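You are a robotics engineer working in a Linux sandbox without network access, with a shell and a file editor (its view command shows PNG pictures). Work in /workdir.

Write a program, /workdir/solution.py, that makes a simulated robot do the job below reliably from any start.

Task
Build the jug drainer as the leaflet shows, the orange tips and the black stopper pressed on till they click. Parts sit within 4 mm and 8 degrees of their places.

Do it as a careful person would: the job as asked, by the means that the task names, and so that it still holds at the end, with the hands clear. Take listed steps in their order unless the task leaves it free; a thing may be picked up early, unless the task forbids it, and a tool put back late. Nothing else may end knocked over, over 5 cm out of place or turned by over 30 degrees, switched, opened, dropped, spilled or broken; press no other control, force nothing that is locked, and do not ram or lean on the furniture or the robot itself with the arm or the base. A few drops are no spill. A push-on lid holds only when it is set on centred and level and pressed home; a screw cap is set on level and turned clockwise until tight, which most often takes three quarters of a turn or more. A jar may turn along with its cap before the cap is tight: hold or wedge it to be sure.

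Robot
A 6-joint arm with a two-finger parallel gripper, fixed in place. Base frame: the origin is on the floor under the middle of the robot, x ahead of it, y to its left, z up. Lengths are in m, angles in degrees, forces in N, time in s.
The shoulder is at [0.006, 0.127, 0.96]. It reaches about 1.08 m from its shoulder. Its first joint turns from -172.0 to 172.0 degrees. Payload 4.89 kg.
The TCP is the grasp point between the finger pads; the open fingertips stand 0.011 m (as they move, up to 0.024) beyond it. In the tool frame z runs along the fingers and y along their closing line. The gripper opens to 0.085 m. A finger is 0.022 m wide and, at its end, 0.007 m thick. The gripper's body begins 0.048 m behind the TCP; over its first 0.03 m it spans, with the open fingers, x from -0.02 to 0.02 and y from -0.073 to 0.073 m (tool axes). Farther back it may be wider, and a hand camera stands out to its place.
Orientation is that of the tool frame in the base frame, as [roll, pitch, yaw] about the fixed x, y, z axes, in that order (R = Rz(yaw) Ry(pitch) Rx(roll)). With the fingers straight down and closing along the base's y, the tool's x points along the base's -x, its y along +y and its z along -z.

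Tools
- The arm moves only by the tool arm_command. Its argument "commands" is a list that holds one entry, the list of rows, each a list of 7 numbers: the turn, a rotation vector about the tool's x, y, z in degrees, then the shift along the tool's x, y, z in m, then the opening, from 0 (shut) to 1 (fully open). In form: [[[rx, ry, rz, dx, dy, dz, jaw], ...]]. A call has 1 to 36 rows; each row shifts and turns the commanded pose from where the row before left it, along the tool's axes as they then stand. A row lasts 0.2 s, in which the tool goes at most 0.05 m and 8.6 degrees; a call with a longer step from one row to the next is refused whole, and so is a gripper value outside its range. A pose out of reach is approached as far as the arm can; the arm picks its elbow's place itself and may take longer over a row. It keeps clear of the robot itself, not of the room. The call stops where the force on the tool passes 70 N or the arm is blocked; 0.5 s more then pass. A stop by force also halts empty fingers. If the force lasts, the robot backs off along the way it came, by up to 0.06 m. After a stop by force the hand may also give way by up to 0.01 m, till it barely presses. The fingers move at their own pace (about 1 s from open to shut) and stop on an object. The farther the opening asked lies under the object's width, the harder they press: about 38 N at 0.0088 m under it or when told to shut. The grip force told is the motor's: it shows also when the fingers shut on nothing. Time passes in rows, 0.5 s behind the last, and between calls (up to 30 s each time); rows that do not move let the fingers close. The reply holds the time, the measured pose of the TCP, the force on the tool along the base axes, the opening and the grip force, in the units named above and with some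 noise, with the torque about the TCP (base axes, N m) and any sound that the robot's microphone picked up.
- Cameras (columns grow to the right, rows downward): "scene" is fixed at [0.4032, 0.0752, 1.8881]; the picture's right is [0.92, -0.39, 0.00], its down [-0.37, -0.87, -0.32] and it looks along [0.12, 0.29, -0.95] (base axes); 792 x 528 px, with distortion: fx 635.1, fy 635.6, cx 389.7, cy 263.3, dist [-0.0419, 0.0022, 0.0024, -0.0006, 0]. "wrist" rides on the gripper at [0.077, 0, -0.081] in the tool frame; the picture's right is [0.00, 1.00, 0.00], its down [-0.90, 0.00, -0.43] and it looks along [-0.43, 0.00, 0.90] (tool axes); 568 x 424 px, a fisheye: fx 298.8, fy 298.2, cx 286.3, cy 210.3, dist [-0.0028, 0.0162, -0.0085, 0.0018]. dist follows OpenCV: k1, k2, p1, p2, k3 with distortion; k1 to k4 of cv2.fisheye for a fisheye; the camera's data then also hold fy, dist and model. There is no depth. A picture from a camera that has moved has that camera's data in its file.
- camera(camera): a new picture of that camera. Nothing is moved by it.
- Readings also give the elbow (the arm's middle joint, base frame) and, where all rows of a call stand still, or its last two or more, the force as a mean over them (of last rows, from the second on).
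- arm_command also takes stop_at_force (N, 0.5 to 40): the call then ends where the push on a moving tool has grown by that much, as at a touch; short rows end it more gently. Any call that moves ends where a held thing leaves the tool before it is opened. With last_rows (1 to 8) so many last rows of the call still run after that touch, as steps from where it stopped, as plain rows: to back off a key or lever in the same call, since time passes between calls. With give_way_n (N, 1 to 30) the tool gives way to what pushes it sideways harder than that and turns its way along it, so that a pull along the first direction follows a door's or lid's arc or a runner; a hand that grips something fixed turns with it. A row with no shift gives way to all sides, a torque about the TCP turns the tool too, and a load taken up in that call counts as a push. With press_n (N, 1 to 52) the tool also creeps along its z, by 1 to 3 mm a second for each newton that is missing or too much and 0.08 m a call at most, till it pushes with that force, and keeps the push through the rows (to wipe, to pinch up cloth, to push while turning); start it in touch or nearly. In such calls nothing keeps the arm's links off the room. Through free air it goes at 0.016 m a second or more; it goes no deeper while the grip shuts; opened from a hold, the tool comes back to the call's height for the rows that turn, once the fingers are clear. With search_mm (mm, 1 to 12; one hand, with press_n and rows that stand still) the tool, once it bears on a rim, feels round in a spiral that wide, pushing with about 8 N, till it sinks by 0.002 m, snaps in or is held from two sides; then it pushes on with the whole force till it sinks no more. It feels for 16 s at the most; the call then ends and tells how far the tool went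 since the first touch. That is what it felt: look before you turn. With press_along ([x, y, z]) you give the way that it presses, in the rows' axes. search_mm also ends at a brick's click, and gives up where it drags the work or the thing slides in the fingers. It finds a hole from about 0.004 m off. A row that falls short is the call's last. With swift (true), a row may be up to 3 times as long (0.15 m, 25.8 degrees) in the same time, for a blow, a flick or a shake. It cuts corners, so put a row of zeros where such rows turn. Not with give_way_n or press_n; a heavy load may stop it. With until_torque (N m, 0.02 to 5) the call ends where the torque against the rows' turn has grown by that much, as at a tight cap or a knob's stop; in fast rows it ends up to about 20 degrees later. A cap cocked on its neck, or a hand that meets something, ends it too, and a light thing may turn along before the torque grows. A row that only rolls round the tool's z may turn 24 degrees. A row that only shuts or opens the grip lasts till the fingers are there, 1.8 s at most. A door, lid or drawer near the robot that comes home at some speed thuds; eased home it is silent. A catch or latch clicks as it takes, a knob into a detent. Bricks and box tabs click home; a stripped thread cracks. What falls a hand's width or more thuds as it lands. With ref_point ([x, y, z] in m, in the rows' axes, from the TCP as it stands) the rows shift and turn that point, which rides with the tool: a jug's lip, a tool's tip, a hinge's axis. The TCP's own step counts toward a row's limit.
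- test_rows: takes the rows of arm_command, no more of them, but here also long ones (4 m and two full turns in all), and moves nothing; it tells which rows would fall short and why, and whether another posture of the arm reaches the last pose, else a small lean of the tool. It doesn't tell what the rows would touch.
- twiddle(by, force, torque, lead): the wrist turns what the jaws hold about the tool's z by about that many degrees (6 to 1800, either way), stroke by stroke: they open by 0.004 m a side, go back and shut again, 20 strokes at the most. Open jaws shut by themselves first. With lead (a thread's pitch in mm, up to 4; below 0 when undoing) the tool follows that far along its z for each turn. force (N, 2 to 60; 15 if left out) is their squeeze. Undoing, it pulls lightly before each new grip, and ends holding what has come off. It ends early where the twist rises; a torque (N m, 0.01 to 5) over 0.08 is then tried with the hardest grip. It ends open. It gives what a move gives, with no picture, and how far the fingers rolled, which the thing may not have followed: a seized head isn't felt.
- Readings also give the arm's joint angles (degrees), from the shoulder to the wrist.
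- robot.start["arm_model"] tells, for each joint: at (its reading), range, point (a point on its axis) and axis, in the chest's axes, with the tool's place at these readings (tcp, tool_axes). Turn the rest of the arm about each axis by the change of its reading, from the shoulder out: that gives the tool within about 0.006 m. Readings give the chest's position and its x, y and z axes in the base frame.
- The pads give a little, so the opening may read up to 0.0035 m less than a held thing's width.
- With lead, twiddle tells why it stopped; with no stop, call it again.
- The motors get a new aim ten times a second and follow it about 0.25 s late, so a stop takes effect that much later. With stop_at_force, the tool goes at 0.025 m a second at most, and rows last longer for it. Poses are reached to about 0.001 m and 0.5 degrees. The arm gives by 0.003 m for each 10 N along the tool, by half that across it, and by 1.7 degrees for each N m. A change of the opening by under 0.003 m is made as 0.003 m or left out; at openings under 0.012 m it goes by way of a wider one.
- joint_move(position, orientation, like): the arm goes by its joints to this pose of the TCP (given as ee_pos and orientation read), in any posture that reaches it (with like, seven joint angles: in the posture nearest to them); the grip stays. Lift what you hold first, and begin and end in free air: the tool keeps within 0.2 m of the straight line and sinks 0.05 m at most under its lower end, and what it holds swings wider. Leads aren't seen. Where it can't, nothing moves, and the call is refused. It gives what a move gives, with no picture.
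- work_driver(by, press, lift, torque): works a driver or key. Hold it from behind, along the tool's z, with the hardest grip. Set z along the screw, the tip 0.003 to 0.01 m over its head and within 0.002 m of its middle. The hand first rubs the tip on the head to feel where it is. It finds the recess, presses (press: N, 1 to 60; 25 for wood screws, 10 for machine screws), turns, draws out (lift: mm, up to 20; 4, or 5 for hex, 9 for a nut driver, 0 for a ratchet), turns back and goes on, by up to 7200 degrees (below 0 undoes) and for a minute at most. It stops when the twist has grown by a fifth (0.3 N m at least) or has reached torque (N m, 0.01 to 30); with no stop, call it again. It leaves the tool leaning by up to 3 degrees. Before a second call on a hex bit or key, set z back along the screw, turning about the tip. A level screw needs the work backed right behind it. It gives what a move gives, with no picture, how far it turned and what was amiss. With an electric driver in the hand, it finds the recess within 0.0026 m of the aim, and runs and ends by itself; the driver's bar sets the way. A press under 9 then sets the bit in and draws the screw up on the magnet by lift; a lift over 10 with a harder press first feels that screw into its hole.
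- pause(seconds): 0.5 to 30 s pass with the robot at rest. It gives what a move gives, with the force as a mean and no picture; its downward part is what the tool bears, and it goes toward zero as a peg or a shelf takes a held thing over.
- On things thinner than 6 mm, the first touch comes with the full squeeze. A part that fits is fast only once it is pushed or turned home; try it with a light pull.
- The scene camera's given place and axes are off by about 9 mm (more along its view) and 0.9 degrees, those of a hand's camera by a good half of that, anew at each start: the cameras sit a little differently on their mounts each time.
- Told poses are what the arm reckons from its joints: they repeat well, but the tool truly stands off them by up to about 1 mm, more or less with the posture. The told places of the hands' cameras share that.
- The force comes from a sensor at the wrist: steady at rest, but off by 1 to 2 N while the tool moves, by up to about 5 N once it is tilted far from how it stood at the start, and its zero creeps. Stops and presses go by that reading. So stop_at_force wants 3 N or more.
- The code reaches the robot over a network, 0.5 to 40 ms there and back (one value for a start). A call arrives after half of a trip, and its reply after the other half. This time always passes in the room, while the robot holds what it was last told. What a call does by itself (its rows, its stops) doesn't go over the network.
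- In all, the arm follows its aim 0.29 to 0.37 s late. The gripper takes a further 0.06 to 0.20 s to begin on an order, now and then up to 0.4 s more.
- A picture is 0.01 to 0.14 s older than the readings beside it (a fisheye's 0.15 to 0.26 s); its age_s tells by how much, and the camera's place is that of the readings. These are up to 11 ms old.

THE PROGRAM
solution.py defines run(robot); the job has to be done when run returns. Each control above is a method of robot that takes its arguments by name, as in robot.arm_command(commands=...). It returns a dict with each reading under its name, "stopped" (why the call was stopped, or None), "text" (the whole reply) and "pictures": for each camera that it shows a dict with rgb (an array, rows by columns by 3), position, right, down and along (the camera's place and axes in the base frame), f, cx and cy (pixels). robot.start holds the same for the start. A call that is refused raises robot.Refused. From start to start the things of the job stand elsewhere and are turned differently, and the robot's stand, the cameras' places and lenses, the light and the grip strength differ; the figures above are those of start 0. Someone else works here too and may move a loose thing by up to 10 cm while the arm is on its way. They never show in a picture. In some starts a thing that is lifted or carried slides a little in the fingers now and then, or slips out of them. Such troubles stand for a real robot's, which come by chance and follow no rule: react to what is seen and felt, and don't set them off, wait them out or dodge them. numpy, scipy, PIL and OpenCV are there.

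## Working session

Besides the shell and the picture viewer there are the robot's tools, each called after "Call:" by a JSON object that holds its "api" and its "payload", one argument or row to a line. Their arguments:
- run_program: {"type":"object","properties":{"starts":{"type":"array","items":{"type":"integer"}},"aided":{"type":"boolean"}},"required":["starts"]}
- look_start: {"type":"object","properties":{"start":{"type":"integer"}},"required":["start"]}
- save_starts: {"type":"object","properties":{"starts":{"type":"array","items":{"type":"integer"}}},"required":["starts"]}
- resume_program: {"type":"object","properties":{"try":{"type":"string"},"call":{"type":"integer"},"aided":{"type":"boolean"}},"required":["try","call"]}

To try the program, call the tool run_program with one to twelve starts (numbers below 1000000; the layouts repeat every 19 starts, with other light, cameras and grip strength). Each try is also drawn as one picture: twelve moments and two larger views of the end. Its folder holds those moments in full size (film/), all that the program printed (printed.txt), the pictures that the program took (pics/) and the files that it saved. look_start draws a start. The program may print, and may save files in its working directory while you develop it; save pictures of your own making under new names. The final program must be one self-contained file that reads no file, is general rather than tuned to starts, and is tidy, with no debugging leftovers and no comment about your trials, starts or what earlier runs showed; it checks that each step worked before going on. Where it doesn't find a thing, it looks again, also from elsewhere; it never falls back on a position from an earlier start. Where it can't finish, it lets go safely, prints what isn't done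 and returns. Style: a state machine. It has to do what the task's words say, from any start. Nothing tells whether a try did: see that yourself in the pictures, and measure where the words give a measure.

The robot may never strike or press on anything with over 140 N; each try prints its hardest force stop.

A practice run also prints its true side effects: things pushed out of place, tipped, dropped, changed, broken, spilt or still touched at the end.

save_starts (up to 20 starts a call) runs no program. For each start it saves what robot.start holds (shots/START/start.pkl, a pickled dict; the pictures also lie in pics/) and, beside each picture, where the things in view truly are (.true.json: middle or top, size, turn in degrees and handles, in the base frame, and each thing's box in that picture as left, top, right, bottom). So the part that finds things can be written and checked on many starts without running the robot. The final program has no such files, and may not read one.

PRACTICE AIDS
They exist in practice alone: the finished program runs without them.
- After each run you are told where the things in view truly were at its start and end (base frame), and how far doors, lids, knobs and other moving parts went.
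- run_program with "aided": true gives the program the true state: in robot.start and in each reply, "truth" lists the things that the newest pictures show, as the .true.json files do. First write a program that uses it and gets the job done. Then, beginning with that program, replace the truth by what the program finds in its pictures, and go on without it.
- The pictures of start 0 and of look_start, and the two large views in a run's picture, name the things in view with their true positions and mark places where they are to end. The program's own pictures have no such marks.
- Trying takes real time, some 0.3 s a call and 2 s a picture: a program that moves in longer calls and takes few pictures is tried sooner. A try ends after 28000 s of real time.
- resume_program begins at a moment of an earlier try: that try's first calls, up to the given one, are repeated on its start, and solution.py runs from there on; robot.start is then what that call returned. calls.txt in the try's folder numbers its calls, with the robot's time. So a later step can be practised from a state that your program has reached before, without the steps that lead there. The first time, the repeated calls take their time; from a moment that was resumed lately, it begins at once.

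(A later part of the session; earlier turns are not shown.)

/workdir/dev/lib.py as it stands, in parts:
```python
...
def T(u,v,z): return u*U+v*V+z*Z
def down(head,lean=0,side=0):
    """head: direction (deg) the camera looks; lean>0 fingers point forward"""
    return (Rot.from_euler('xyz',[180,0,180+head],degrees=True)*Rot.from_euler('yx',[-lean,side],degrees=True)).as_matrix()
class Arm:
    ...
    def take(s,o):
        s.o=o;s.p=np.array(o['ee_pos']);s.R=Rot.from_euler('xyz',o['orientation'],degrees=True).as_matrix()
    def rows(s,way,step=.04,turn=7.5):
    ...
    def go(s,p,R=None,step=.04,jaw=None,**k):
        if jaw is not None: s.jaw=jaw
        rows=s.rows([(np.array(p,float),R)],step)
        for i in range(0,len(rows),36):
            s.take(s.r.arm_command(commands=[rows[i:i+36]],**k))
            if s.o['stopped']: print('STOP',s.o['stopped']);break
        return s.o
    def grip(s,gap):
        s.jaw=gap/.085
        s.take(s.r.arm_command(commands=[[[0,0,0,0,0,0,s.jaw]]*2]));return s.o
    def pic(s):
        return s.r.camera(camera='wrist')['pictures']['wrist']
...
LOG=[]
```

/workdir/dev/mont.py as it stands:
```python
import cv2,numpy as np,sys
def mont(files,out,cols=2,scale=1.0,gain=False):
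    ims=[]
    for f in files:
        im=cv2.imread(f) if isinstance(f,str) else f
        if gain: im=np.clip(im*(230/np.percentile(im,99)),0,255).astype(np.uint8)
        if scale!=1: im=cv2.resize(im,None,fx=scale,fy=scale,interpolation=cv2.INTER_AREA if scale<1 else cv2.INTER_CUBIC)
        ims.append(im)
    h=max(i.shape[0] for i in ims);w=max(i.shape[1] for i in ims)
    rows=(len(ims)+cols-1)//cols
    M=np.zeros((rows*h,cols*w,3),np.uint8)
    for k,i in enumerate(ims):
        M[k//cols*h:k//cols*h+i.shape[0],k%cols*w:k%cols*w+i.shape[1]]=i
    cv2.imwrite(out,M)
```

View /workdir/view/a.png

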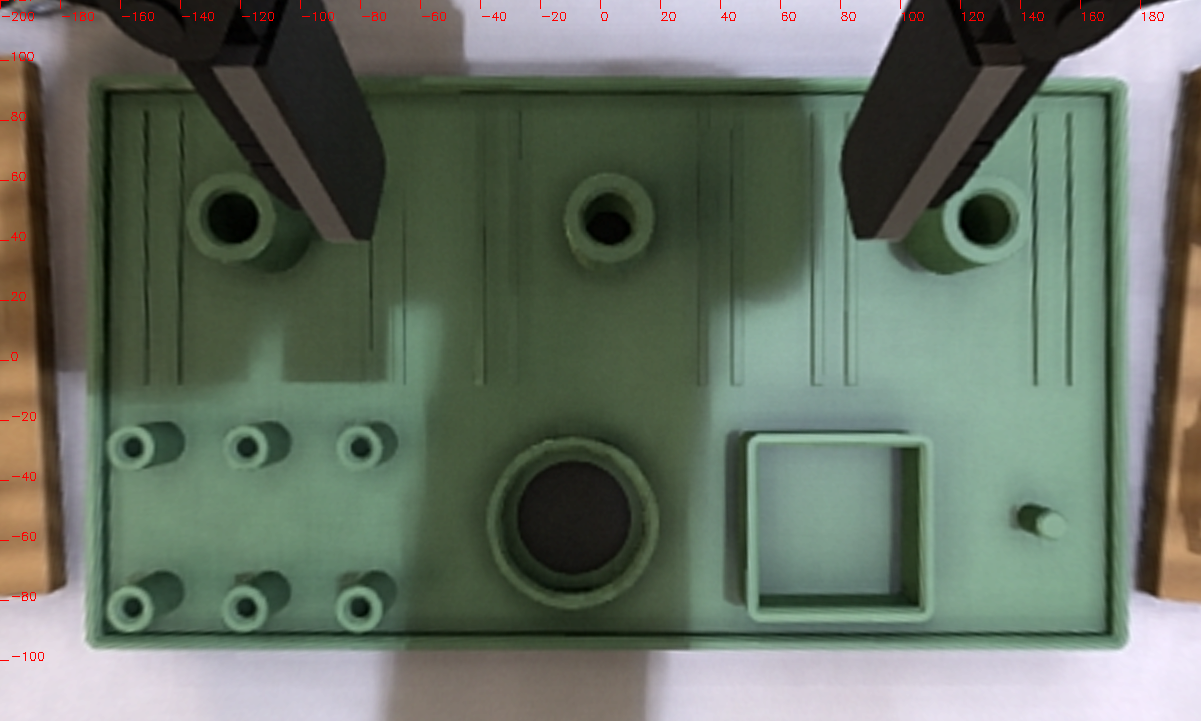

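```bash
cd /workdir; cat > dev/edge.py <<'E'
import numpy as np, cv2, pickle
from scipy.spatial.transform import Rotation as Rot
np.set_printoptions(precision=2,suppress=True,linewidth=200)
Z=np.array([0,0,1.])
class View:
    def __init__(s,l):
        c=l['cam'];s.c=c;s.p0=np.array(c['position']);A=np.array([c['right'],c['down'],c['along']]);u,_,v=np.linalg.svd(A);s.A0=u@v
        s.rgb=c['rgb'];s.img=cv2.GaussianBlur(c['rgb'].astype(np.float32),(0,0),.6);s.tp=l['p'];s.tR=l['R'];s.gap=l['gap']
        s.setcal(np.zeros(6));s.mask=s.fingers()
    def setcal(s,k):
        s.p=s.p0+s.A0.T@k[:3]*1e-3;s.A=Rot.from_rotvec(k[3:6],degrees=True).as_matrix()@s.A0
    def project(s,P):
        c=s.c;d=c['dist'];q=(P-s.p)@s.A.T
        r=np.hypot(q[:,0],q[:,1])+1e-12; t=np.arctan2(r,q[:,2]);t2=t*t; td=t*(1+t2*(d[0]+t2*(d[1]+t2*(d[2]+t2*d[3]))))
        return np.c_[c['cx']+c['f']*td*q[:,0]/r,c['cy']+c['fy']*td*q[:,1]/r]
    def fingers(s):
        m=np.ones(s.rgb.shape[:2],np.uint8);g=s.gap/2
        for sg in (1,-1):
            P=np.array([[x,sg*y,z] for x in(-.016,.016) for y,z in[(g-.004,.018),(g+.013,.018),(g-.004,-.04),(g+.03,-.03)]])
            cv2.fillConvexPoly(m,cv2.convexHull(s.project(s.tp+P@s.tR.T).astype(np.int32)),0)
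        m[330:]=0;m[:8]=0;m[:,:8]=0;m[:,-8:]=0
        return m
LUM=np.array([.3,.5,.2]);GREEN=np.array([-1.,1,0])
def circle(c,r,w,n=24,R=np.eye(3)):
    a=(np.arange(n)+.5)*2*np.pi/n;N=np.c_[np.cos(a),np.sin(a),0*a]@R.T;T=np.c_[-np.sin(a),np.cos(a),0*a]@R.T
    return np.c_[c+r*N,T,N,np.tile(w,(n,1))]
def line(a,b,N,w,n):
    t=(np.arange(n)+.5)/n;a=np.array(a,float);b=np.array(b,float)
    return np.c_[a+t[:,None]*(b-a),np.tile(np.r_[(b-a)/np.linalg.norm(b-a),N,w],(n,1))]
def rect(c,hx,hy,w,n,cut=.003):
    x,y,z=c
    return np.vstack([line([x-hx+cut,y+s*hy,z],[x+hx-cut,y+s*hy,z],[0,s,0],w,n) for s in(1,-1)]+[line([x+s*hx,y-hy+cut,z],[x+s*hx,y+hy-cut,z],[s,0,0],w,n) for s in(1,-1)])
def place(E,p,R):
    return np.c_[E[:,:3]@R.T+p,E[:,3:6]@R.T,E[:,6:9]@R.T,E[:,9:]]
def measure(v,E,reach):
    px=v.project(E[:,:3]);t=v.project(E[:,:3]+1e-4*E[:,3:6])-px;t/=np.linalg.norm(t,axis=1)[:,None]+1e-12
    n=np.c_[-t[:,1],t[:,0]];n*=np.sign(((v.project(E[:,:3]+1e-4*E[:,6:9])-px)*n).sum(1))[:,None]
    s=np.arange(-reach-1.5,reach+1.6,.5);prof=0
    for o in(-1,0,1):
        q=(px[:,None]+s[None,:,None]*n[:,None]+o*t[:,None]).astype(np.float32)
        prof=prof+cv2.remap(v.img,q[...,0],q[...,1],cv2.INTER_LINEAR)/3
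    f=(prof*E[:,None,9:12]).sum(2);g=(f[:,2:]-f[:,:-2])/(prof.mean((1,2))[:,None]+10);s=s[1:-1]
    pk=(g[:,1:-1]>=g[:,2:])&(g[:,1:-1]>g[:,:-2])
    sc=np.where(pk,g[:,1:-1]*np.exp(-.5*(s[1:-1]/reach)**2),0);k=sc.argmax(1)+1;i=np.arange(len(E))
    a,b,c=g[i,k-1],g[i,k],g[i,k+1];d=s[k]+.5*np.clip(.5*(a-c)/np.minimum(a-2*b+c,-1e-9),-1,1)
    h,w=v.mask.shape;ix=np.clip(px.round().astype(int),0,[w-1,h-1])
    ok=(v.mask[ix[:,1],ix[:,0]]>0)&(sc.max(1)>.015)
    return px+d[:,None]*n,n,ok*np.minimum(b/.06,1)
def fit(views,model,x0,sig,reaches,verbose=False):
    x=np.array(x0,float);x0=x.copy();sig=np.array(sig,float);free=np.where(sig>0)[0]
    for reach in reaches:
        obs=[measure(v,model(x,v),reach) for v in views];w0=np.concatenate([o[2] for o in obs])
        def res(x): return np.concatenate([((lambda E:v.project(E[:,:3]))(model(x,v))-o[0]).__mul__(o[1]).sum(1) for v,o in zip(views,obs)])
        r=res(x);J=np.array([(res(x+.01*np.eye(len(x))[j])-r)/.01 for j in free]).T;dx=np.zeros(len(free))
        for it in range(8):
            e=r+J@dx;w=w0/(1+(e/max(.4,reach/5))**2)
            dx=-np.linalg.solve(J.T@(J*w[:,None])+np.diag(1/sig[free]**2),J.T@(w*r)+(x-x0)[free]/sig[free]**2)
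        x[free]+=dx
        if verbose: print(reach,np.median(abs(e[w0>0])).round(3),(w0>0).sum())
    return x
def draw(v,E,scale=2,box=None):
    im=np.clip(v.rgb[:,:,::-1]*(230/np.percentile(v.rgb,99)),0,255).astype(np.uint8);px=v.project(E[:,:3])
    if box is not None:
        if np.isscalar(box):
            m=np.median(px,0).astype(int);m=np.clip(m,box,[568-box,424-box]);box=(m[0]-box,m[1]-box,m[0]+box,m[1]+box)
        im=im[box[1]:box[3],box[0]:box[2]];px=px-box[:2]
    im=cv2.resize(im,None,fx=scale,fy=scale,interpolation=cv2.INTER_CUBIC)
    for p in (px+.5)*scale-.5:
        if abs(p).max()<5000: cv2.circle(im,(int(p[0]*16),int(p[1]*16)),12,(255,0,255),-1,cv2.LINE_AA,4)
    return im
E
cat > dev/basegeo.py <<'E'
from edge import *
from mont import mont
L=pickle.load(open('../runs/004_start0/log.pkl','rb'))
VS=[View(l) for l in L[:18]]
G=dict(rimx=178,rimy=98,rimz=24,sx=120,sx0=0,sy=45,sz=44,sr=8.6,sro=14,hx=-120,hdx=38,hy=-54,hdy=27,hz=40,hr=3.5,hro=7.5,wx=-12,wy=-54,wr=20,wz=19,wro=29,wri=25,wzt=26,fx=78,fy=-54,fz=33,fo=30.5,fi=27,px=148,py=-54,pz=31,pr=5)
names=list(G)
def model(x,v,full=True):
    v.setcal(x[:6]);g=dict(zip(names,x[10:]*1e-3));E=[rect([0,0,g['rimz']],g['rimx'],g['rimy'],LUM-GREEN,20,.01)]
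    R=Rot.from_euler('z',-45+x[9],degrees=True).as_matrix();o=np.array([.41,.556,.71])+x[6:9]*1e-3
    cam=R.T@(v.p-o)
    keep=((E[0][:,:3]-cam)*E[0][:,6:9]).sum(1)>.03
    E[0][~keep,9:]=0
    for k in(-1,0,1):
        E+=[circle([g['sx0']+k*g['sx'],g['sy'],g['sz']],g['sr'],LUM)]
        if full:E+=[circle([g['sx0']+k*g['sx'],g['sy'],g['sz']],g['sro'],-LUM)]
        for j in(-1,1):
            E+=[circle([g['hx']+k*g['hdx'],g['hy']+j*g['hdy'],g['hz']],g['hr'],LUM,12)]
            if full:E+=[circle([g['hx']+k*g['hdx'],g['hy']+j*g['hdy'],g['hz']],g['hro'],-LUM,12)]
    E+=[circle([g['wx'],g['wy'],g['wz']],g['wr'],GREEN,36)]
    if full:
        E+=[circle([g['wx'],g['wy'],g['wzt']],g['wro'],-LUM,36),circle([g['wx'],g['wy'],g['wzt']],g['wri'],LUM,36)]
        E+=[rect([g['fx'],g['fy'],g['fz']],g['fo'],g['fo'],-LUM,8,.005),rect([g['fx'],g['fy'],g['fz']],g['fi'],g['fi'],LUM,8)]
        E+=[circle([g['px'],g['py'],g['pz']],g['pr'],-LUM,16)]
    return place(np.vstack(E),o,R)
x=np.r_[np.zeros(10),list(G.values())]
x=fit(VS[:9],lambda x,v:model(x,v,False),x,[5]*3+[1]*3+[2,2,0,1]+[0]*len(G),[14,10,7],True);print(x[:10])
x=fit(VS[:9],lambda x,v:model(x,v,False),x,[5]*3+[1]*3+[2,2,0,1]+[2]*len(G),[7,5,4,3],True);print(x[:10])
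x=fit(VS,model,x,[5]*3+[1]*3+[2,2,0,1]+[2]*len(G),[4,3,2,2,1.5],True);print(x[:10])
print({n:float(round(a,2)) for n,a in zip(names,x[10:])})
np.save('cal0.npy',x[:6])
mont([draw(VS[i],model(x,VS[i]),2,(84,40,484,300)) for i in (2,9,11,16)],'../view/a.png',2)
E
cd dev; time python3 basegeo.py
```

```text
14 1.327 1606
10 1.207 1617
7 1.131 1617
[ 1.79  2.92 -1.19 -0.48 -0.09 -1.43  0.21 -0.61  0.   -1.24]
7 0.361 1619
5 0.27 1614
4 0.256 1614
3 0.237 1614
[2.22 0.09 0.31 0.2  0.   0.23 0.78 1.44 0.   0.13]
4 0.433 6534
3 0.395 6609
2 0.376 6569
2 0.375 6568
1.5 0.368 6476
[ 2.52 -0.54  3.18  0.33  0.07  0.15  0.62  1.53  0.    0.04]
{'rimx': 175.33, 'rimy': 97.36, 'rimz': 23.55, 'sx': 118.09, 'sx0': 1.09, 'sy': 43.37, 'sz': 43.58, 'sr': 8.11, 'sro': 13.77, 'hx': -116.97, 'hdx': 37.03, 'hy': -55.65, 'hdy': 26.02, 'hz': 35.23, 'hr': 3.18, 'hro': 7.26, 'wx': -10.95, 'wy': -55.61, 'wr': 19.78, 'wz': 20.36, 'wro': 28.74, 'wri': 24.45, 'wzt': 27.26, 'fx': 77.11, 'fy': -55.65, 'fz': 33.07, 'fo': 30.75, 'fi': 26.52, 'px': 149.07, 'py': -55.43, 'pz': 29.58, 'pr': 4.14}
real	0m5.335s
user	0m6.312s
sys	0m0.128s
```

View /workdir/view/a.png

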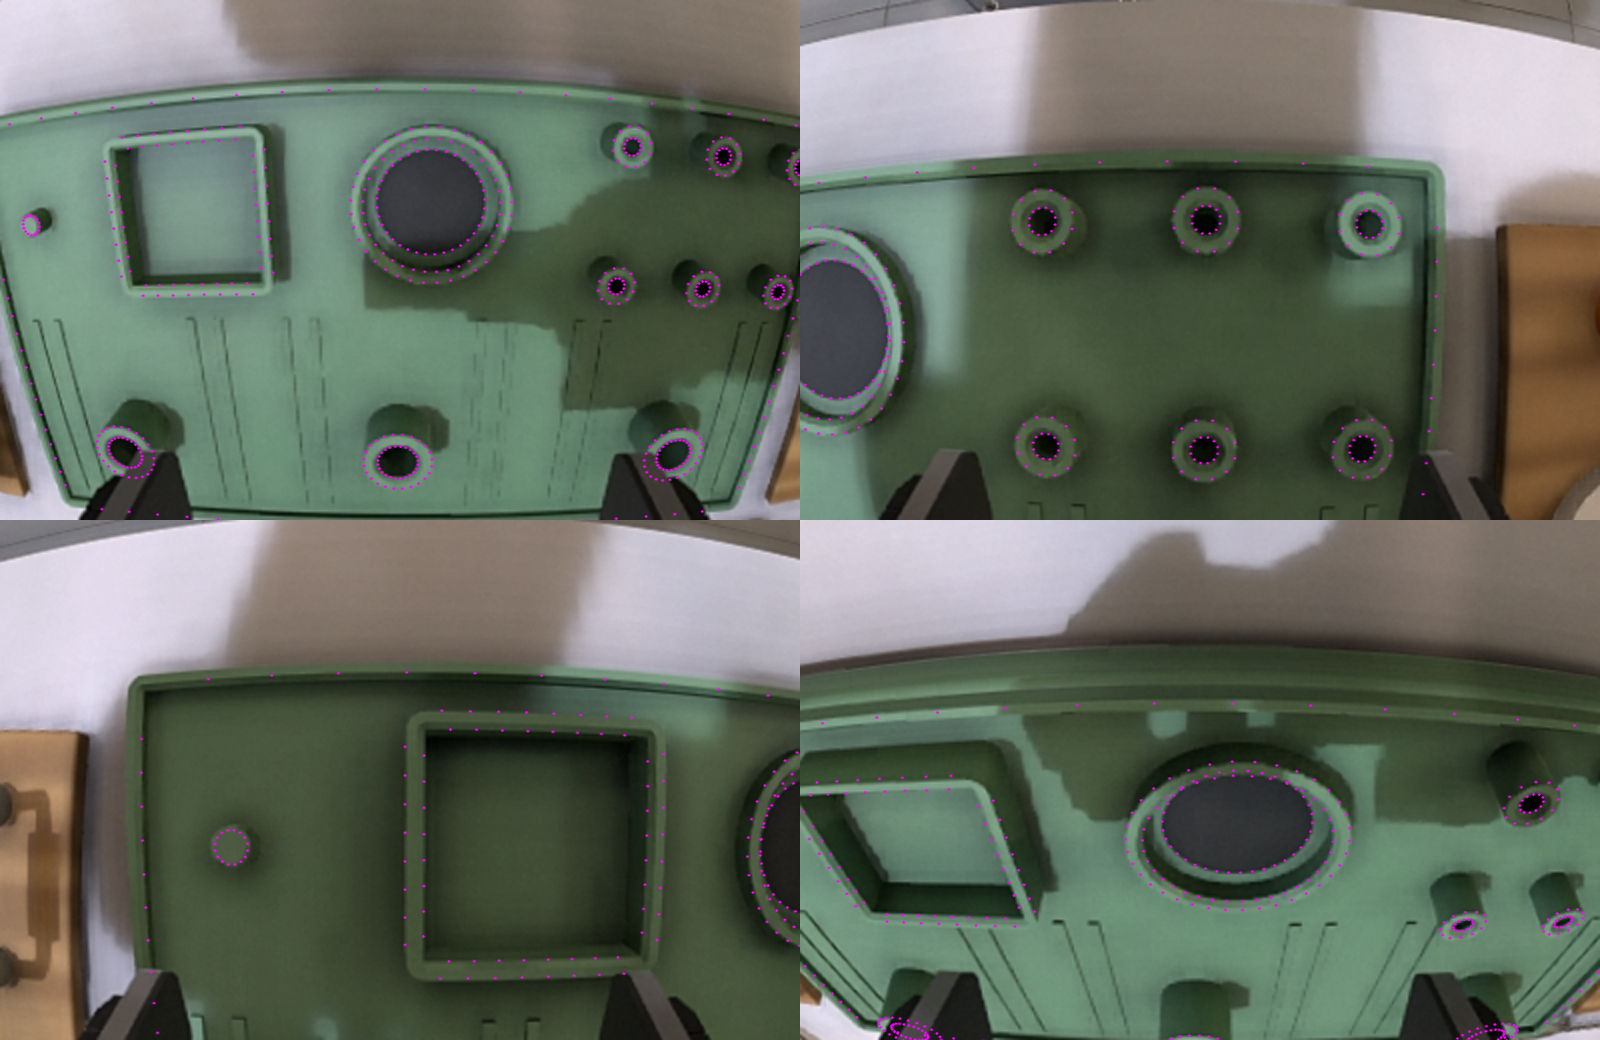

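```bash
cd /workdir/dev; cat > basegeo2.py <<'E'
from edge import *
from mont import mont
import sys
L=pickle.load(open('../runs/004_start0/log.pkl','rb'))
VS=[View(l) for l in L[:18]]
for i,v in enumerate(VS): v.i=i;v.c0=dict(v.c)
G=dict(rimx=174,rimy=94,rimz=25,sx=118,sx0=0,sy=44,sz=44,sr=8.2,sro=14,hx=-118,hdx=37,hy=-55,hdy=26,hz=36,hr=3.2,hro=7.3,wx=-12,wy=-55,wr=20,wz=20.5,wro=29,wri=24.5,wzt=27,fx=76,fy=-55,fz=33,fo=30.7,fi=26.5,px=148,py=-55,pz=30,pr=4.1)
names=list(G);n=len(G)
def model(x,v):
    v.setcal(x[:6]+x[13+n+6*v.i:19+n+6*v.i]);g=dict(zip(names,x[13:]*1e-3));E=[rect([0,0,g['rimz']],g['rimx'],g['rimy'],LUM,20,.01)]
    v.c=dict(v.c0,f=v.c0['f']+x[10],fy=v.c0['fy']+x[10],cx=v.c0['cx']+x[11],cy=v.c0['cy']+x[12])
    R=Rot.from_euler('z',-45+x[9],degrees=True).as_matrix();o=np.array([.41,.556,.71])+x[6:9]*1e-3
    for k in(-1,0,1):
        E+=[circle([g['sx0']+k*g['sx'],g['sy'],g['sz']],g['sr'],LUM)]
        E+=[circle([g['sx0']+k*g['sx'],g['sy'],g['sz']],g['sro'],-LUM)]
        for j in(-1,1):
            E+=[circle([g['hx']+k*g['hdx'],g['hy']+j*g['hdy'],g['hz']],g['hr'],LUM,12)]
            E+=[circle([g['hx']+k*g['hdx'],g['hy']+j*g['hdy'],g['hz']],g['hro'],-LUM,12)]
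    E+=[circle([g['wx'],g['wy'],g['wz']],g['wr'],GREEN,36)]
    E+=[circle([g['wx'],g['wy'],g['wzt']],g['wro'],-LUM,36),circle([g['wx'],g['wy'],g['wzt']],g['wri'],LUM,36)]
    E+=[rect([g['fx'],g['fy'],g['fz']],g['fo'],g['fo'],-LUM,8,.005),rect([g['fx'],g['fy'],g['fz']],g['fi'],g['fi'],LUM,8)]
    E+=[circle([g['px'],g['py'],g['pz']],g['pr'],-LUM,16)]
    return place(np.vstack(E),o,R)
x=np.r_[np.load('cal0.npy'),1,0.3,0,0,0,0,0,list(G.values()),np.zeros(6*18)]
sg=[0 if k in('sx0','sz') else 2 for k in names]
for si in (0,3):
    x=fit(VS,model,x,[5]*3+[1]*3+[2,2,2,1]+[si]*3+sg+([.1]*3+[.03]*3)*18,[4,3,2,2,1.5],True);print(x[:13])
    print({n:float(round(a,2)) for n,a in zip(names,x[13:])})
    if si==0:
      print(np.c_[x[13+n:].reshape(-1,6),[l['q'] for l in L[:18]]])
      np.save('cal0.npy',x[:6])
      mont([draw(VS[i],model(x,VS[i]),2,(84,40,484,300)) for i in (2,9,11,16)],'../view/a.png',2)
E
time python3 basegeo2.py
```

```text
4 0.385 6705
3 0.364 6694
2 0.335 6655
2 0.327 6648
1.5 0.318 6562
[ 2.59 -0.42  3.06  0.31  0.09  0.16  0.26 -0.39 -0.33  0.05  0.    0.    0.  ]
{'rimx': 174.21, 'rimy': 94.25, 'rimz': 24.1, 'sx': 118.06, 'sx0': 0.0, 'sy': 45.04, 'sz': 44.0, 'sr': 8.12, 'sro': 13.77, 'hx': -118.11, 'hdx': 37.03, 'hy': -54.02, 'hdy': 26.02, 'hz': 35.57, 'hr': 3.18, 'hro': 7.27, 'wx': -12.04, 'wy': -54.01, 'wr': 19.79, 'wz': 20.76, 'wro': 28.73, 'wri': 24.45, 'wzt': 27.66, 'fx': 76.06, 'fy': -54.0, 'fz': 34.28, 'fo': 30.69, 'fi': 26.35, 'px': 148.15, 'py': -53.97, 'pz': 29.88, 'pr': 4.06}
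[[ -0.03   0.03   0.03   0.01   0.01   0.01  45.9   39.     0.    66.2   85.4   89.6    0.6 ]
 [  0.02  -0.     0.02  -0.    -0.01  -0.01  45.9   49.     0.    60.9   84.5   89.8    0.7 ]
 [ -0.02  -0.02   0.02  -0.01   0.     0.    46.1   27.9    0.    97.7  125.6   90.     1.  ]
 [ -0.03  -0.02   0.    -0.01   0.01   0.    48.5   33.9    0.    85.6  112.1   96.7  -40.7 ]
 [  0.03   0.    -0.04  -0.    -0.01  -0.    49.5   31.9    0.    91.1  122.1   99.8  -85.6 ]
 [  0.05   0.09   0.03   0.03  -0.02  -0.    43.6   32.6    0.    87.9  113.1   83.2   43.  ]
 [ -0.07  -0.04  -0.    -0.02   0.02   0.01  42.5   29.9    0.    94.4  123.8   80.    87.4 ]
 [  0.03   0.11   0.     0.04  -0.02  -0.    56.4   40.     0.    76.7  102.6  107.1   15.5 ]
 [  0.02  -0.02   0.02  -0.01  -0.    -0.    35.1   33.9    0.    87.7  107.7   72.5  -13.6 ]
 [  0.03  -0.08   0.01  -0.02  -0.01  -0.01  55.1   47.3    0.    75.1  102.5   86.5    9.1 ]
 [ -0.03  -0.05  -0.01  -0.01   0.01   0.    46.    43.8    0.    81.9  105.7   89.8    1.  ]
 [ -0.01  -0.04   0.01  -0.01   0.01   0.    36.9   42.1    0.    85.1  107.5   92.7   -7.5 ]
 [  0.04   0.03  -0.03   0.    -0.01  -0.01  38.    54.4    0.    61.2   95.8   92.3   -6.5 ]
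 [  0.03   0.01  -0.04   0.     0.    -0.01  45.7   56.3    0.    57.4   93.5   89.5    0.6 ]
 [ -0.05   0.02  -0.04  -0.     0.01   0.    53.6   60.3    0.    49.4   89.9   87.3    8.2 ]
 [  0.02   0.07   0.01   0.01  -0.01   0.01  59.4   33.4    0.   116.6  174.5   95.6   12.9 ]
 [ -0.03  -0.04  -0.    -0.01   0.01   0.01  46.7   30.1    0.   124.   179.    90.9    1.3 ]
 [ -0.02  -0.05  -0.    -0.01   0.     0.01  33.    28.5    0.   127.5  180.5   85.2  -10.7 ]]
4 0.373 6707
3 0.359 6689
2 0.322 6653
2 0.321 6645
1.5 0.309 6550
[ 2.57 -0.36  2.53  0.25  0.11  0.16  0.27 -0.38 -0.44  0.04  0.64 -0.11 -0.19]
{'rimx': 174.28, 'rimy': 94.3, 'rimz': 24.11, 'sx': 118.05, 'sx0': 0.0, 'sy': 45.06, 'sz': 44.0, 'sr': 8.14, 'sro': 13.78, 'hx': -118.12, 'hdx': 37.04, 'hy': -54.04, 'hdy': 26.03, 'hz': 35.71, 'hr': 3.19, 'hro': 7.27, 'wx': -12.04, 'wy': -54.03, 'wr': 19.79, 'wz': 20.91, 'wro': 28.73, 'wri': 24.46, 'wzt': 27.83, 'fx': 76.06, 'fy': -54.0, 'fz': 34.5, 'fo': 30.68, 'fi': 26.36, 'px': 148.21, 'py': -53.94, 'pz': 29.94, 'pr': 4.07}
real	0m27.594s
user	0m29.037s
sys	0m0.148s
```

```bash
cd /workdir/dev; cat > t.py <<'E'
from edge import *
from mont import mont
L=pickle.load(open('../runs/004_start0/log.pkl','rb'))
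k=np.load('cal0.npy')
def plane(i,P,w=.07,res=.00016,normal=None):
    v=View(L[i]);v.setcal(k);P=np.array(P)
    if normal is None:
        n=v.p-P;n[2]=0;n/=np.linalg.norm(n);ex=np.cross(Z,n);ey=Z
    else: ex=np.array([.7071,-.7071,0]);ey=np.array([.7071,.7071,0])
    s=np.arange(-w/2,w/2,res);Q=P+s[None,:,None]*ex-s[:,None,None]*ey
    px=v.project(Q.reshape(-1,3)).reshape(len(s),len(s),2).astype(np.float32)
    im=cv2.remap(v.rgb,px[...,0],px[...,1],cv2.INTER_CUBIC)[:,:,::-1];im=np.clip(im*(240/np.percentile(v.rgb,99)),0,255).astype(np.uint8).copy()
    for m in range(-30,31,10):
        c=int((w/2+m*1e-3)/res);cv2.line(im,(c,0),(c,8),(255,0,0));cv2.line(im,(0,c),(8,c),(255,0,0));cv2.putText(im,str(m),(c-8,20),0,.35,(255,0,0));cv2.putText(im,str(-m),(10,c+3),0,.35,(255,0,0))
    return im
mont([plane(20,[.222,.855,.85]),plane(19,[.222,.855,.869],normal=1),plane(20,[.222,.855,.74]),plane(22,[.126,.747,.73]),plane(21,[.175,.802,.729],normal=1),plane(25,[.639,.418,.789],normal=1),plane(24,[.588,.313,.804],normal=1),plane(24,[.685,.155,.724],normal=1)],'../view/a.png',4)
E
python3 t.py
```

```text
(no output)
```

View /workdir/view/a.png

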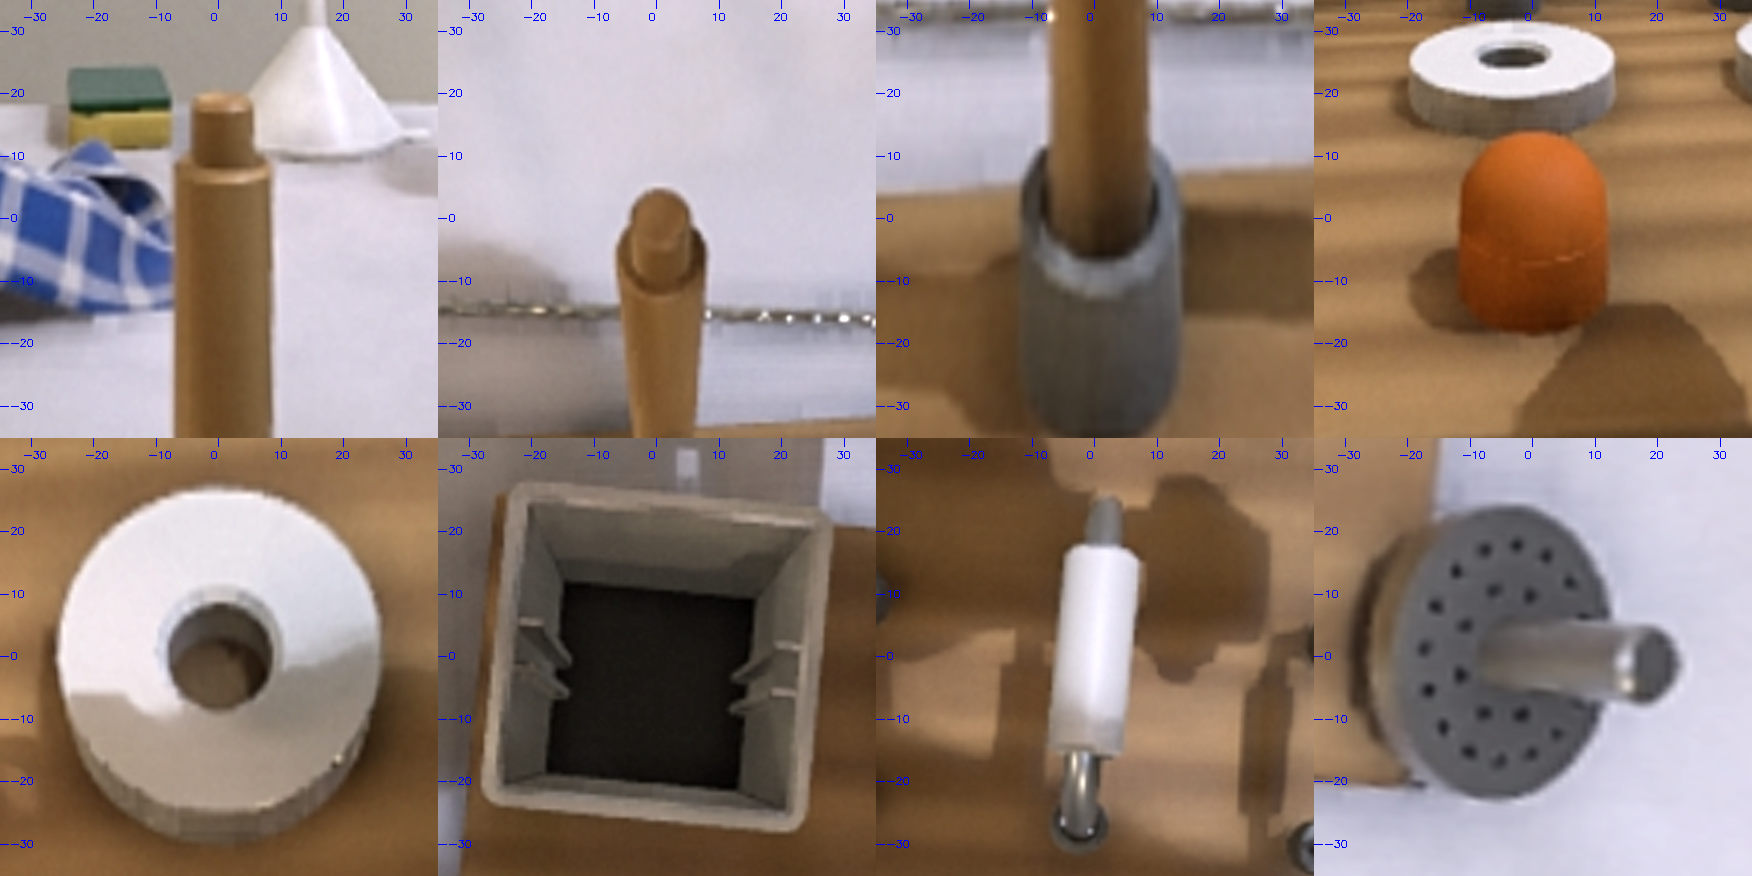

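```bash
cd /workdir; cat > dev/e3.py <<'E'
def run(robot):
    a=Arm(robot)
    a.go(T(-.1,.6,1.0),down(45))
    def err(p,R): return (a.p-p)*1e3, Rot.from_matrix(a.R@R.T).as_rotvec(degrees=True)
    for p,R in [(T(-.2,.62,.95),down(60,10)),(T(-.1,.62,.9),down(45,0)),(T(-.1,.62,.88),down(45,0)),(T(-.1,.622,.88),down(45,0)),(T(-.3,.7,1),down(45,25))]:
        a.go(p,R);print('move',*err(p,R))
        a.take(robot.pause(seconds=.5));print('  pause',*err(p,R))
        a.take(robot.pause(seconds=.5));print('  pause',*err(p,R))
        a.take(robot.arm_command(commands=[[[0,0,0,0,0,0,1]]]));print('  zero',*err(p,R))
        a.go(p,R);print('  again',*err(p,R),a.o['ft_force'])
        a.go(p,R);print('  again',*err(p,R))
    print(robot.test_rows(commands=[a.rows([(T(-.44,.85,1),down(45))],step=1,turn=90)]))
    a.go(T(-.1,.6,1.0),down(45))
    for g in (0,.016,.03,.052,.065,.085):
        p=T(-.05,.675,.765) if g<.02 else T(0.62,.62,.745)
        if g==.03: a.go(T(-.05,.675,1));a.go(T(.62,.62,1))
        a.go(p);a.grip(g);a.take(robot.pause(seconds=.5));c=a.pic();LOG.append(dict(p=a.p,R=a.R,q=a.o['joint angles'],gap=a.o['finger_gap'],cam=c))
        a.go(p-.03*Z,step=.002,stop_at_force=4);print(g,a.o['finger_gap'],a.p[2],a.o['ft_force'],a.o['clock'])
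        a.take(robot.pause(seconds=.5));print(a.p[2],a.o['ft_force'])
        a.go(p);print(*err(p,down(45)))
    print(a.o['text'])
    pickle.dump(LOG,open('log.pkl','wb'))
E
cat dev/lib.py dev/e3.py > solution.py
```

```text
(no output)
```

Call:
{"api": "run_program", "payload": {
  "starts": [0]
}}

```text
start 0: the program ran to its end; ended at 92 s after 77 calls; force stops 0; side effects: none; picture: runs/005_start0/film.png
truly, at the start (base frame, m): jug drainer base middle [0.41, 0.556, 0.732], turned -45.0 degrees; jug post middle [0.158, 0.912, 0.794], turned -132.0 degrees; splash collar middle [0.111, 0.86, 0.724], turned -132.0 degrees; lid hoop middle [0.626, 0.267, 0.764], turned 130.0 degrees; jug post middle [0.222, 0.855, 0.794], turned -132.0 degrees; splash collar middle [0.175, 0.802, 0.724], turned -132.0 degrees; lid hoop middle [0.588, 0.313, 0.764], turned 130.0 degrees; jug post middle [0.286, 0.797, 0.794], turned -132.0 degrees; splash collar middle [0.24, 0.745, 0.724], turned -132.0 degrees; lid hoop middle [0.55, 0.36, 0.764], turned 130.0 degrees; drain disc middle [0.685, 0.155, 0.729], turned 107.0 degrees; spoon holder middle [0.639, 0.418, 0.754], turned 40.0 degrees; holder divider middle [0.697, 0.348, 0.764], turned 130.0 degrees; post tip middle [0.062, 0.804, 0.73], turned -132.0 degrees; post tip middle [0.126, 0.747, 0.73], turned -132.0 degrees; post tip middle [0.19, 0.69, 0.73], turned -132.0 degrees
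truly, at the end (base frame, m): jug drainer base middle [0.41, 0.556, 0.732], turned -45.0 degrees; jug post middle [0.158, 0.912, 0.794], turned -132.0 degrees; splash collar middle [0.111, 0.86, 0.724], turned -132.0 degrees; lid hoop middle [0.626, 0.267, 0.764], turned 130.0 degrees; jug post middle [0.222, 0.855, 0.794], turned -132.0 degrees; splash collar middle [0.175, 0.802, 0.724], turned -132.0 degrees; lid hoop middle [0.588, 0.313, 0.764], turned 130.0 degrees; jug post middle [0.286, 0.797, 0.794], turned -132.0 degrees; splash collar middle [0.24, 0.745, 0.724], turned -132.0 degrees; lid hoop middle [0.55, 0.36, 0.764], turned 130.0 degrees; drain disc middle [0.685, 0.155, 0.729], turned 107.0 degrees; spoon holder middle [0.639, 0.418, 0.754], turned 40.0 degrees; holder divider middle [0.697, 0.348, 0.764], turned 130.0 degrees; post tip middle [0.062, 0.804, 0.73], turned -132.0 degrees; post tip middle [0.126, 0.747, 0.73], turned -132.0 degrees; post tip middle [0.19, 0.69, 0.73], turned -132.0 degrees
 1: joint 3 at its end (1 is at the shoulder); short by 0.042 m and 5.0 degrees; no clear posture reaches the last pose from here; it does with the tool turned by [30.0, 0.0, 0.0] degrees about the base axes)', 'would fall short': 'row 1 (row 1: joint 3 at its end (1 is at the shoulder); short by 0.042 m and 5.0 degrees; no clear posture reaches the last pose from here; it does with the tool turned by [30.0, 0.0, 0.0] degrees about the base axes)', 'pictures': {}}
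STOP stopped in row 8: the force on the tool changed by as much as was asked; the commanded pose now lies on the row's line, as far along as the tool got
0 0.0 0.7539 [0.3, -0.2, 1.1] 42.1
0.7539 [0.1, 0.0, 0.7]
[ 0.1562 -0.5548 -0.5   ] [ 0.0707 -0.3536 -0.0005]
STOP stopped in row 8: the force on the tool changed by as much as was asked; the commanded pose now lies on the row's line, as far along as the tool got
0.016 0.016 0.7544 [0.2, 0.1, 0.6] 49.7
0.7544 [0.3, -0.1, 0.5]
[-0.1438 -0.6548 -0.3   ] [ 0.0707 -0.3536 -0.0005]
STOP stopped in row 9: the force on the tool changed by as much as was asked; the commanded pose now lies on the row's line, as far along as the tool got
0.03 0.03 0.7338 [0.6, 0.3, 0.9] 64.8
0.7338 [0.3, 0.1, 0.5]
[0.4836 0.1    0.1   ] [ 0.0707 -0.3536 -0.0005]
STOP stopped in row 10: the force on the tool changed by as much as was asked; the commanded pose now lies on the row's line, as far along as the tool got
0.052 0.052 0.7308 [-0.3, -0.1, 0.9] 72.8
0.7308 [-0.5, 0.0, 0.6]
[ 0.1836 -0.2     0.    ] [ 0.0707 -0.3536 -0.0005]
STOP stopped in row 12: the force on the tool changed by as much as was asked; the commanded pose now lies on the row's line, as far along as the tool got
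0.065 0.0648 0.7279 [0.1, 0.1, 0.8] 81.2
0.728 [0.2, 0.1, 0.6]
[-0.4164 -0.     -1.    ] [ 0.0707 -0.3536 -0.0005]
STOP stopped in row 16: the force on the tool changed by as much as was asked; the commanded pose now lies on the row's line, as far along as the tool got
0.085 0.0852 0.7211 [0.1, 0.2, 1.1] 90.3
0.7212 [-0.2, 0.0, 0.7]
[-0.5164 -0.4    -0.6   ] [ 0.0707 -0.3536 -0.0005]
clock: 92.3
ee_pos: [0.8763, -0.0004, 0.7444]
orientation: [-179.8, 0.3, -135.0]
ft_force: [0.1, 0.0, -0.5]
moment: [-0.01, 0.01, -0.01]
finger_gap: 0.0848
grip_force: 0.0
joint angles: [-9.5, 58.8, 0.0, 60.9, 120.1, 89.9, -54.5]
elbow: [0.42, -0.053, 1.18]
joints allow a turn about the tool's z of: [230.0, -120.0]
chest position: [0.0001, -0.0, 0.96]
chest axes: [[1.0, 0.0, 0.0], [0.0, 1.0, 0.0], [0.0, 0.0, 1.0]]
```

```bash
cd /workdir; cat runs/005_start0/printed.txt | head -42 | cut -c1-400
```

```text
move [ 0.5138 -0.2302  0.3   ] [ 0.2597 -0.1502 -0.1   ]
  pause [ 0.5138 -0.1302  0.3   ] [ 0.3955 -0.1151 -0.0823]
  pause [ 0.5138 -0.1302  0.3   ] [ 0.3955 -0.1151 -0.0823]
  zero [ 0.5138 -0.1302  0.3   ] [ 0.3955 -0.1151 -0.0823]
  again [-0.3862  0.2698  0.4   ] [-0.0866  0.0501 -0.1   ] [0.0, -0.5, 0.4]
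  again [ 0.4138 -0.0302 -0.3   ] [-0.0866  0.0501 -0.1   ]
move [ 0.1028  0.3808 -0.2   ] [ 0.0708 -0.0706  0.2   ]
  pause [ 0.2028  0.3808 -0.1   ] [ 0.0709 -0.0705  0.3   ]
  pause [ 0.1028  0.3808 -0.1   ] [ 0.0709 -0.0705  0.3   ]
  zero [ 0.1028  0.3808 -0.1   ] [ 0.0709 -0.0705  0.3   ]
  again [ 0.1028  0.3808 -0.1   ] [ 0.0709 -0.0705  0.3   ] [-0.4, 0.1, 0.2]
  again [-0.0972 -0.7192 -0.3   ] [ 0.0706 -0.0708 -0.2   ]
move [0.0028 0.4808 0.4   ] [-0.  -0.  -0.2]
  pause [0.1028 0.5808 0.5   ] [ 0.0706 -0.0708 -0.2   ]
  pause [0.1028 0.5808 0.5   ] [ 0.0706 -0.0708 -0.2   ]
  zero [0.1028 0.5808 0.5   ] [ 0.0706 -0.0708 -0.2   ]
  again [-0.0972 -0.4192 -0.2   ] [ 0.0706 -0.0708 -0.2   ] [-0.2, 0.1, 0.6]
  again [ 0.1028 -0.0192  0.3   ] [-0.213   0.4946  0.1991]
move [ 0.3886 -0.2334  0.    ] [ 0.0708 -0.0706  0.2   ]
  pause [ 0.3886 -0.2334  0.1   ] [ 0.0708 -0.0706  0.2   ]
  pause [ 0.2886 -0.2334  0.1   ] [ 0.0708 -0.0706  0.2   ]
  zero [ 0.3886 -0.2334  0.1   ] [ 0.0708 -0.0706  0.2   ]
  again [-0.8114  0.3666  0.2   ] [ 0.0706 -0.0708 -0.2   ] [-0.1, -0.3, 0.7]
  again [ 0.0886 -0.0334 -1.    ] [ 0.0705 -0.0709 -0.3   ]
move [-0.844 -0.11  -0.5  ] [-0.2767  0.1472  0.258 ]
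  pause [-0.644 -0.31  -0.5  ] [-0.1418  0.1411  0.3   ]
  pause [-0.644 -0.31  -0.5  ] [-0.2127  0.2116  0.3   ]
  zero [-0.644 -0.31  -0.5  ] [-0.2127  0.2116  0.3   ]
  again [0.356 0.19  0.6  ] [ 0.2056 -0.077   0.2424] [-0.2, -0.7, 0.3]
  again [-0.044  0.09  -0.5  ] [-0.2118  0.2125 -0.2   ]
{'stopped': None, 'text': 'would fall short: row 1 (row 1: joint 3 at its end (1 is at the shoulder); short by 0.042 m and 5.0 degrees; no clear posture reaches the last pose from here; it does with the tool turned by [30.0, 0.0, 0.0] degrees about the base axes)', 'would fall short': 'row 1 (row 1: joint 3 at its end (1 is at the shoulder); short by 0.042 m and 5.0 degrees; no clear posture reach
STOP stopped in row 8: the force on the tool changed by as much as was asked; the commanded pose now lies on the row's line, as far along as the tool got
0 0.0 0.7539 [0.3, -0.2, 1.1] 42.1
0.7539 [0.1, 0.0, 0.7]
[ 0.1562 -0.5548 -0.5   ] [ 0.0707 -0.3536 -0.0005]
STOP stopped in row 8: the force on the tool changed by as much as was asked; the commanded pose now lies on the row's line, as far along as the tool got
0.016 0.016 0.7544 [0.2, 0.1, 0.6] 49.7
0.7544 [0.3, -0.1, 0.5]
[-0.1438 -0.6548 -0.3   ] [ 0.0707 -0.3536 -0.0005]
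STOP stopped in row 9: the force on the tool changed by as much as was asked; the commanded pose now lies on the row's line, as far along as the tool got
0.03 0.03 0.7338 [0.6, 0.3, 0.9] 64.8
0.7338 [0.3, 0.1, 0.5]
```

```bash
cd /workdir; cat > dev/e3.py <<'E'
def run(robot):
    a=Arm(robot)
    rng=np.random.default_rng(0)
    def go(p,R,**k):
        rows=a.rows([(p,R)],**k);o=robot.arm_command(commands=[rows]);a.p,a.R=p,R
        m=np.array(o['ee_pos']);M=Rot.from_euler('xyz',o['orientation'],degrees=True).as_matrix()
        return np.r_[(m-p)*1e3,Rot.from_matrix(M@R.T).as_rotvec(degrees=True)].round(1)
    out=[]
    p=T(-.1,.6,.95);R=down(45)
    for amp,rot in [(.05,10),(.02,0),(.002,0),(.0003,0),(0,.2),(0,2),(.05,0)]:
        out.append(f'amp {amp} {rot}')
        for i in range(7):
            q=a.p+rng.normal(0,amp,3) if amp<.01 else p+rng.normal(0,amp,3)
            Q=R@Rot.from_rotvec(rng.normal(0,rot,3),degrees=True).as_matrix() if rot>5 else a.R@Rot.from_rotvec(rng.normal(0,rot,3),degrees=True).as_matrix()
            d=(q-a.p)*1e3
            out.append(str(go(q,Q))+(' d'+str(d.round(1)) if 0<amp<.01 else ''))
    open('o.txt','w').write('\n'.join(out))
E
cat dev/lib.py dev/e3.py > solution.py
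```

```text
(no output)
```

Call:
{"api": "run_program", "payload": {
  "starts": [0]
}}

```text
start 0: the program ran to its end; ended at 54 s after 49 calls; force stops 0; side effects: none; picture: runs/006_start0/film.png
truly, at the start (base frame, m): jug drainer base middle [0.41, 0.556, 0.732], turned -45.0 degrees; jug post middle [0.158, 0.912, 0.794], turned -132.0 degrees; splash collar middle [0.111, 0.86, 0.724], turned -132.0 degrees; lid hoop middle [0.626, 0.267, 0.764], turned 130.0 degrees; jug post middle [0.222, 0.855, 0.794], turned -132.0 degrees; splash collar middle [0.175, 0.802, 0.724], turned -132.0 degrees; lid hoop middle [0.588, 0.313, 0.764], turned 130.0 degrees; jug post middle [0.286, 0.797, 0.794], turned -132.0 degrees; splash collar middle [0.24, 0.745, 0.724], turned -132.0 degrees; lid hoop middle [0.55, 0.36, 0.764], turned 130.0 degrees; drain disc middle [0.685, 0.155, 0.729], turned 107.0 degrees; spoon holder middle [0.639, 0.418, 0.754], turned 40.0 degrees; holder divider middle [0.697, 0.348, 0.764], turned 130.0 degrees; post tip middle [0.062, 0.804, 0.73], turned -132.0 degrees; post tip middle [0.126, 0.747, 0.73], turned -132.0 degrees; post tip middle [0.19, 0.69, 0.73], turned -132.0 degrees
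truly, at the end (base frame, m): jug drainer base middle [0.41, 0.556, 0.732], turned -45.0 degrees; jug post middle [0.158, 0.912, 0.794], turned -132.0 degrees; lid hoop middle [0.626, 0.267, 0.764], turned 130.0 degrees; jug post middle [0.222, 0.855, 0.794], turned -132.0 degrees; splash collar middle [0.175, 0.802, 0.724], turned -132.0 degrees; lid hoop middle [0.588, 0.313, 0.764], turned 130.0 degrees; jug post middle [0.286, 0.797, 0.794], turned -132.0 degrees; splash collar middle [0.24, 0.745, 0.724], turned -132.0 degrees; lid hoop middle [0.55, 0.36, 0.764], turned 130.0 degrees; drain disc middle [0.685, 0.155, 0.729], turned 107.0 degrees; spoon holder middle [0.639, 0.418, 0.754], turned 40.0 degrees; holder divider middle [0.697, 0.348, 0.764], turned 130.0 degrees; post tip middle [0.062, 0.804, 0.73], turned -132.0 degrees; post tip middle [0.19, 0.69, 0.73], turned -132.0 degrees; drain stopper middle [0.754, 0.294, 0.728], turned -144.0 degrees; plastic cup middle [0.438, 0.778, 0.76], turned -135.0 degrees
```

```bash
cd /workdir; cat runs/006_start0/o.txt
```

```text
amp 0.05 10
[-0.5  0.2 -0.5 -0.1 -0.  -0. ]
[ 0.1 -0.3 -0.3 -0.3  0.2 -0. ]
[ 0.3 -0.   0.2  0.1 -0.3 -0.3]
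[ 0.2 -0.   0.4 -0.1  0.1  0.2]
[ 0.2 -0.6  1.2  0.1 -0.2 -0.1]
[ 0.5 -0.5  0.9  0.2 -0.3  0.2]
[-0.1  0.3  0.4  0.1  0.2  0.1]
amp 0.02 0
[ 0.  -0.  -0.2 -0.   0.2  0.1]
[-0.1  0.2 -0.1 -0.   0.2  0.1]
[-0.5  0.   0.1  0.1  0.   0.1]
[-0.9  0.1  0.   0.1  0.2  0.1]
[ 0.1  0.4 -0.2 -0.   0.2  0.1]
[-0.3  0.3 -0.1  0.1  0.1  0.1]
[ 0.1 -0.4  0.5 -0.1  0.1  0.1]
amp 0.002 0
[-0.2 -0.5 -0.   0.   0.1  0.1] d[-2.6  1.3  1.2]
[ 0.2 -0.1 -0.2  0.   0.1  0.1] d[-0.6  3.1 -0.9]
[-0.1 -0.2  0.4  0.   0.1  0.1] d[ 0.3 -1.2 -2.7]
[ 0.3 -0.2 -0.   0.1  0.2  0.1] d[-0.3 -2.1  1.7]
[ 0.3 -0.1 -0.1  0.   0.1  0.1] d[-4.5  0.8 -1.2]
[-0.1 -0.3  0.5  0.1  0.2  0.1] d[ 1.4 -1.5  2.8]
[ 0.  -0.4  0.3  0.   0.1  0.1] d[1.6 1.7 0.2]
amp 0.0003 0
[-0.3  0.1  0.5  0.   0.1  0.1] d[-0.4  0.1 -0.2]
[-0.4 -0.3  0.5  0.   0.1  0.1] d[ 0.1  0.4 -0. ]
[ 0.3 -0.7  0.4  0.   0.1  0.1] d[-0.7  0.4  0.1]
[ 0.5  0.3 -0.3  0.   0.1  0.1] d[ 0.1 -0.1 -0.6]
[0.6 0.1 0.2 0.  0.1 0.1] d[-0.1  0.  -0.3]
[0.5 0.1 0.5 0.  0.1 0.1] d[ 0.1 -0.  -0.4]
[ 0.6  0.2 -0.1  0.   0.1  0.1] d[-0.2 -0.1  0.5]
amp 0 0.2
[ 0.6  0.2 -0.1  0.1 -0.   0.2]
[ 0.6  0.2  0.  -0.1 -0.1  0.2]
[ 0.5  0.3 -0.1 -0.2  0.   0.2]
[ 0.4  0.2  0.   0.1  0.1 -0.2]
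[ 0.4  0.2  0.   0.1  0.  -0.2]
[ 0.4  0.2 -0.1 -0.2  0.2 -0.2]
[ 0.4  0.1  0.  -0.1  0.  -0.1]
amp 0 2
[ 0.2  0.2  0.  -0.   0.1  0.3]
[-0.3 -0.1  0.3  0.2 -0.  -0. ]
[-0.3  0.2  0.5  0.1 -0.   0.2]
[-0.4  0.2  0.4 -0.  -0.1  0.1]
[-0.1  0.7  0.1  0.   0.1 -0.1]
[ 0.1  0.2  0.3 -0.1 -0.1  0.1]
[-0.1  0.3  0.4 -0.1 -0.2  0.1]
amp 0.05 0
[-0.2  0.1  0.3 -0.  -0.2  0.2]
[-0.5  0.5  0.3 -0.3 -0.4  0. ]
[-0.1 -0.2  0.  -0.  -0.2  0.1]
[-0.1 -0.   0.6 -0.  -0.1  0. ]
[ 0.3  0.5  0.1  0.2 -0.3  0. ]
[ 0.1 -0.   0.   0.  -0.1  0. ]
[-0.1  0.1  0.4  0.  -0.1  0. ]
```

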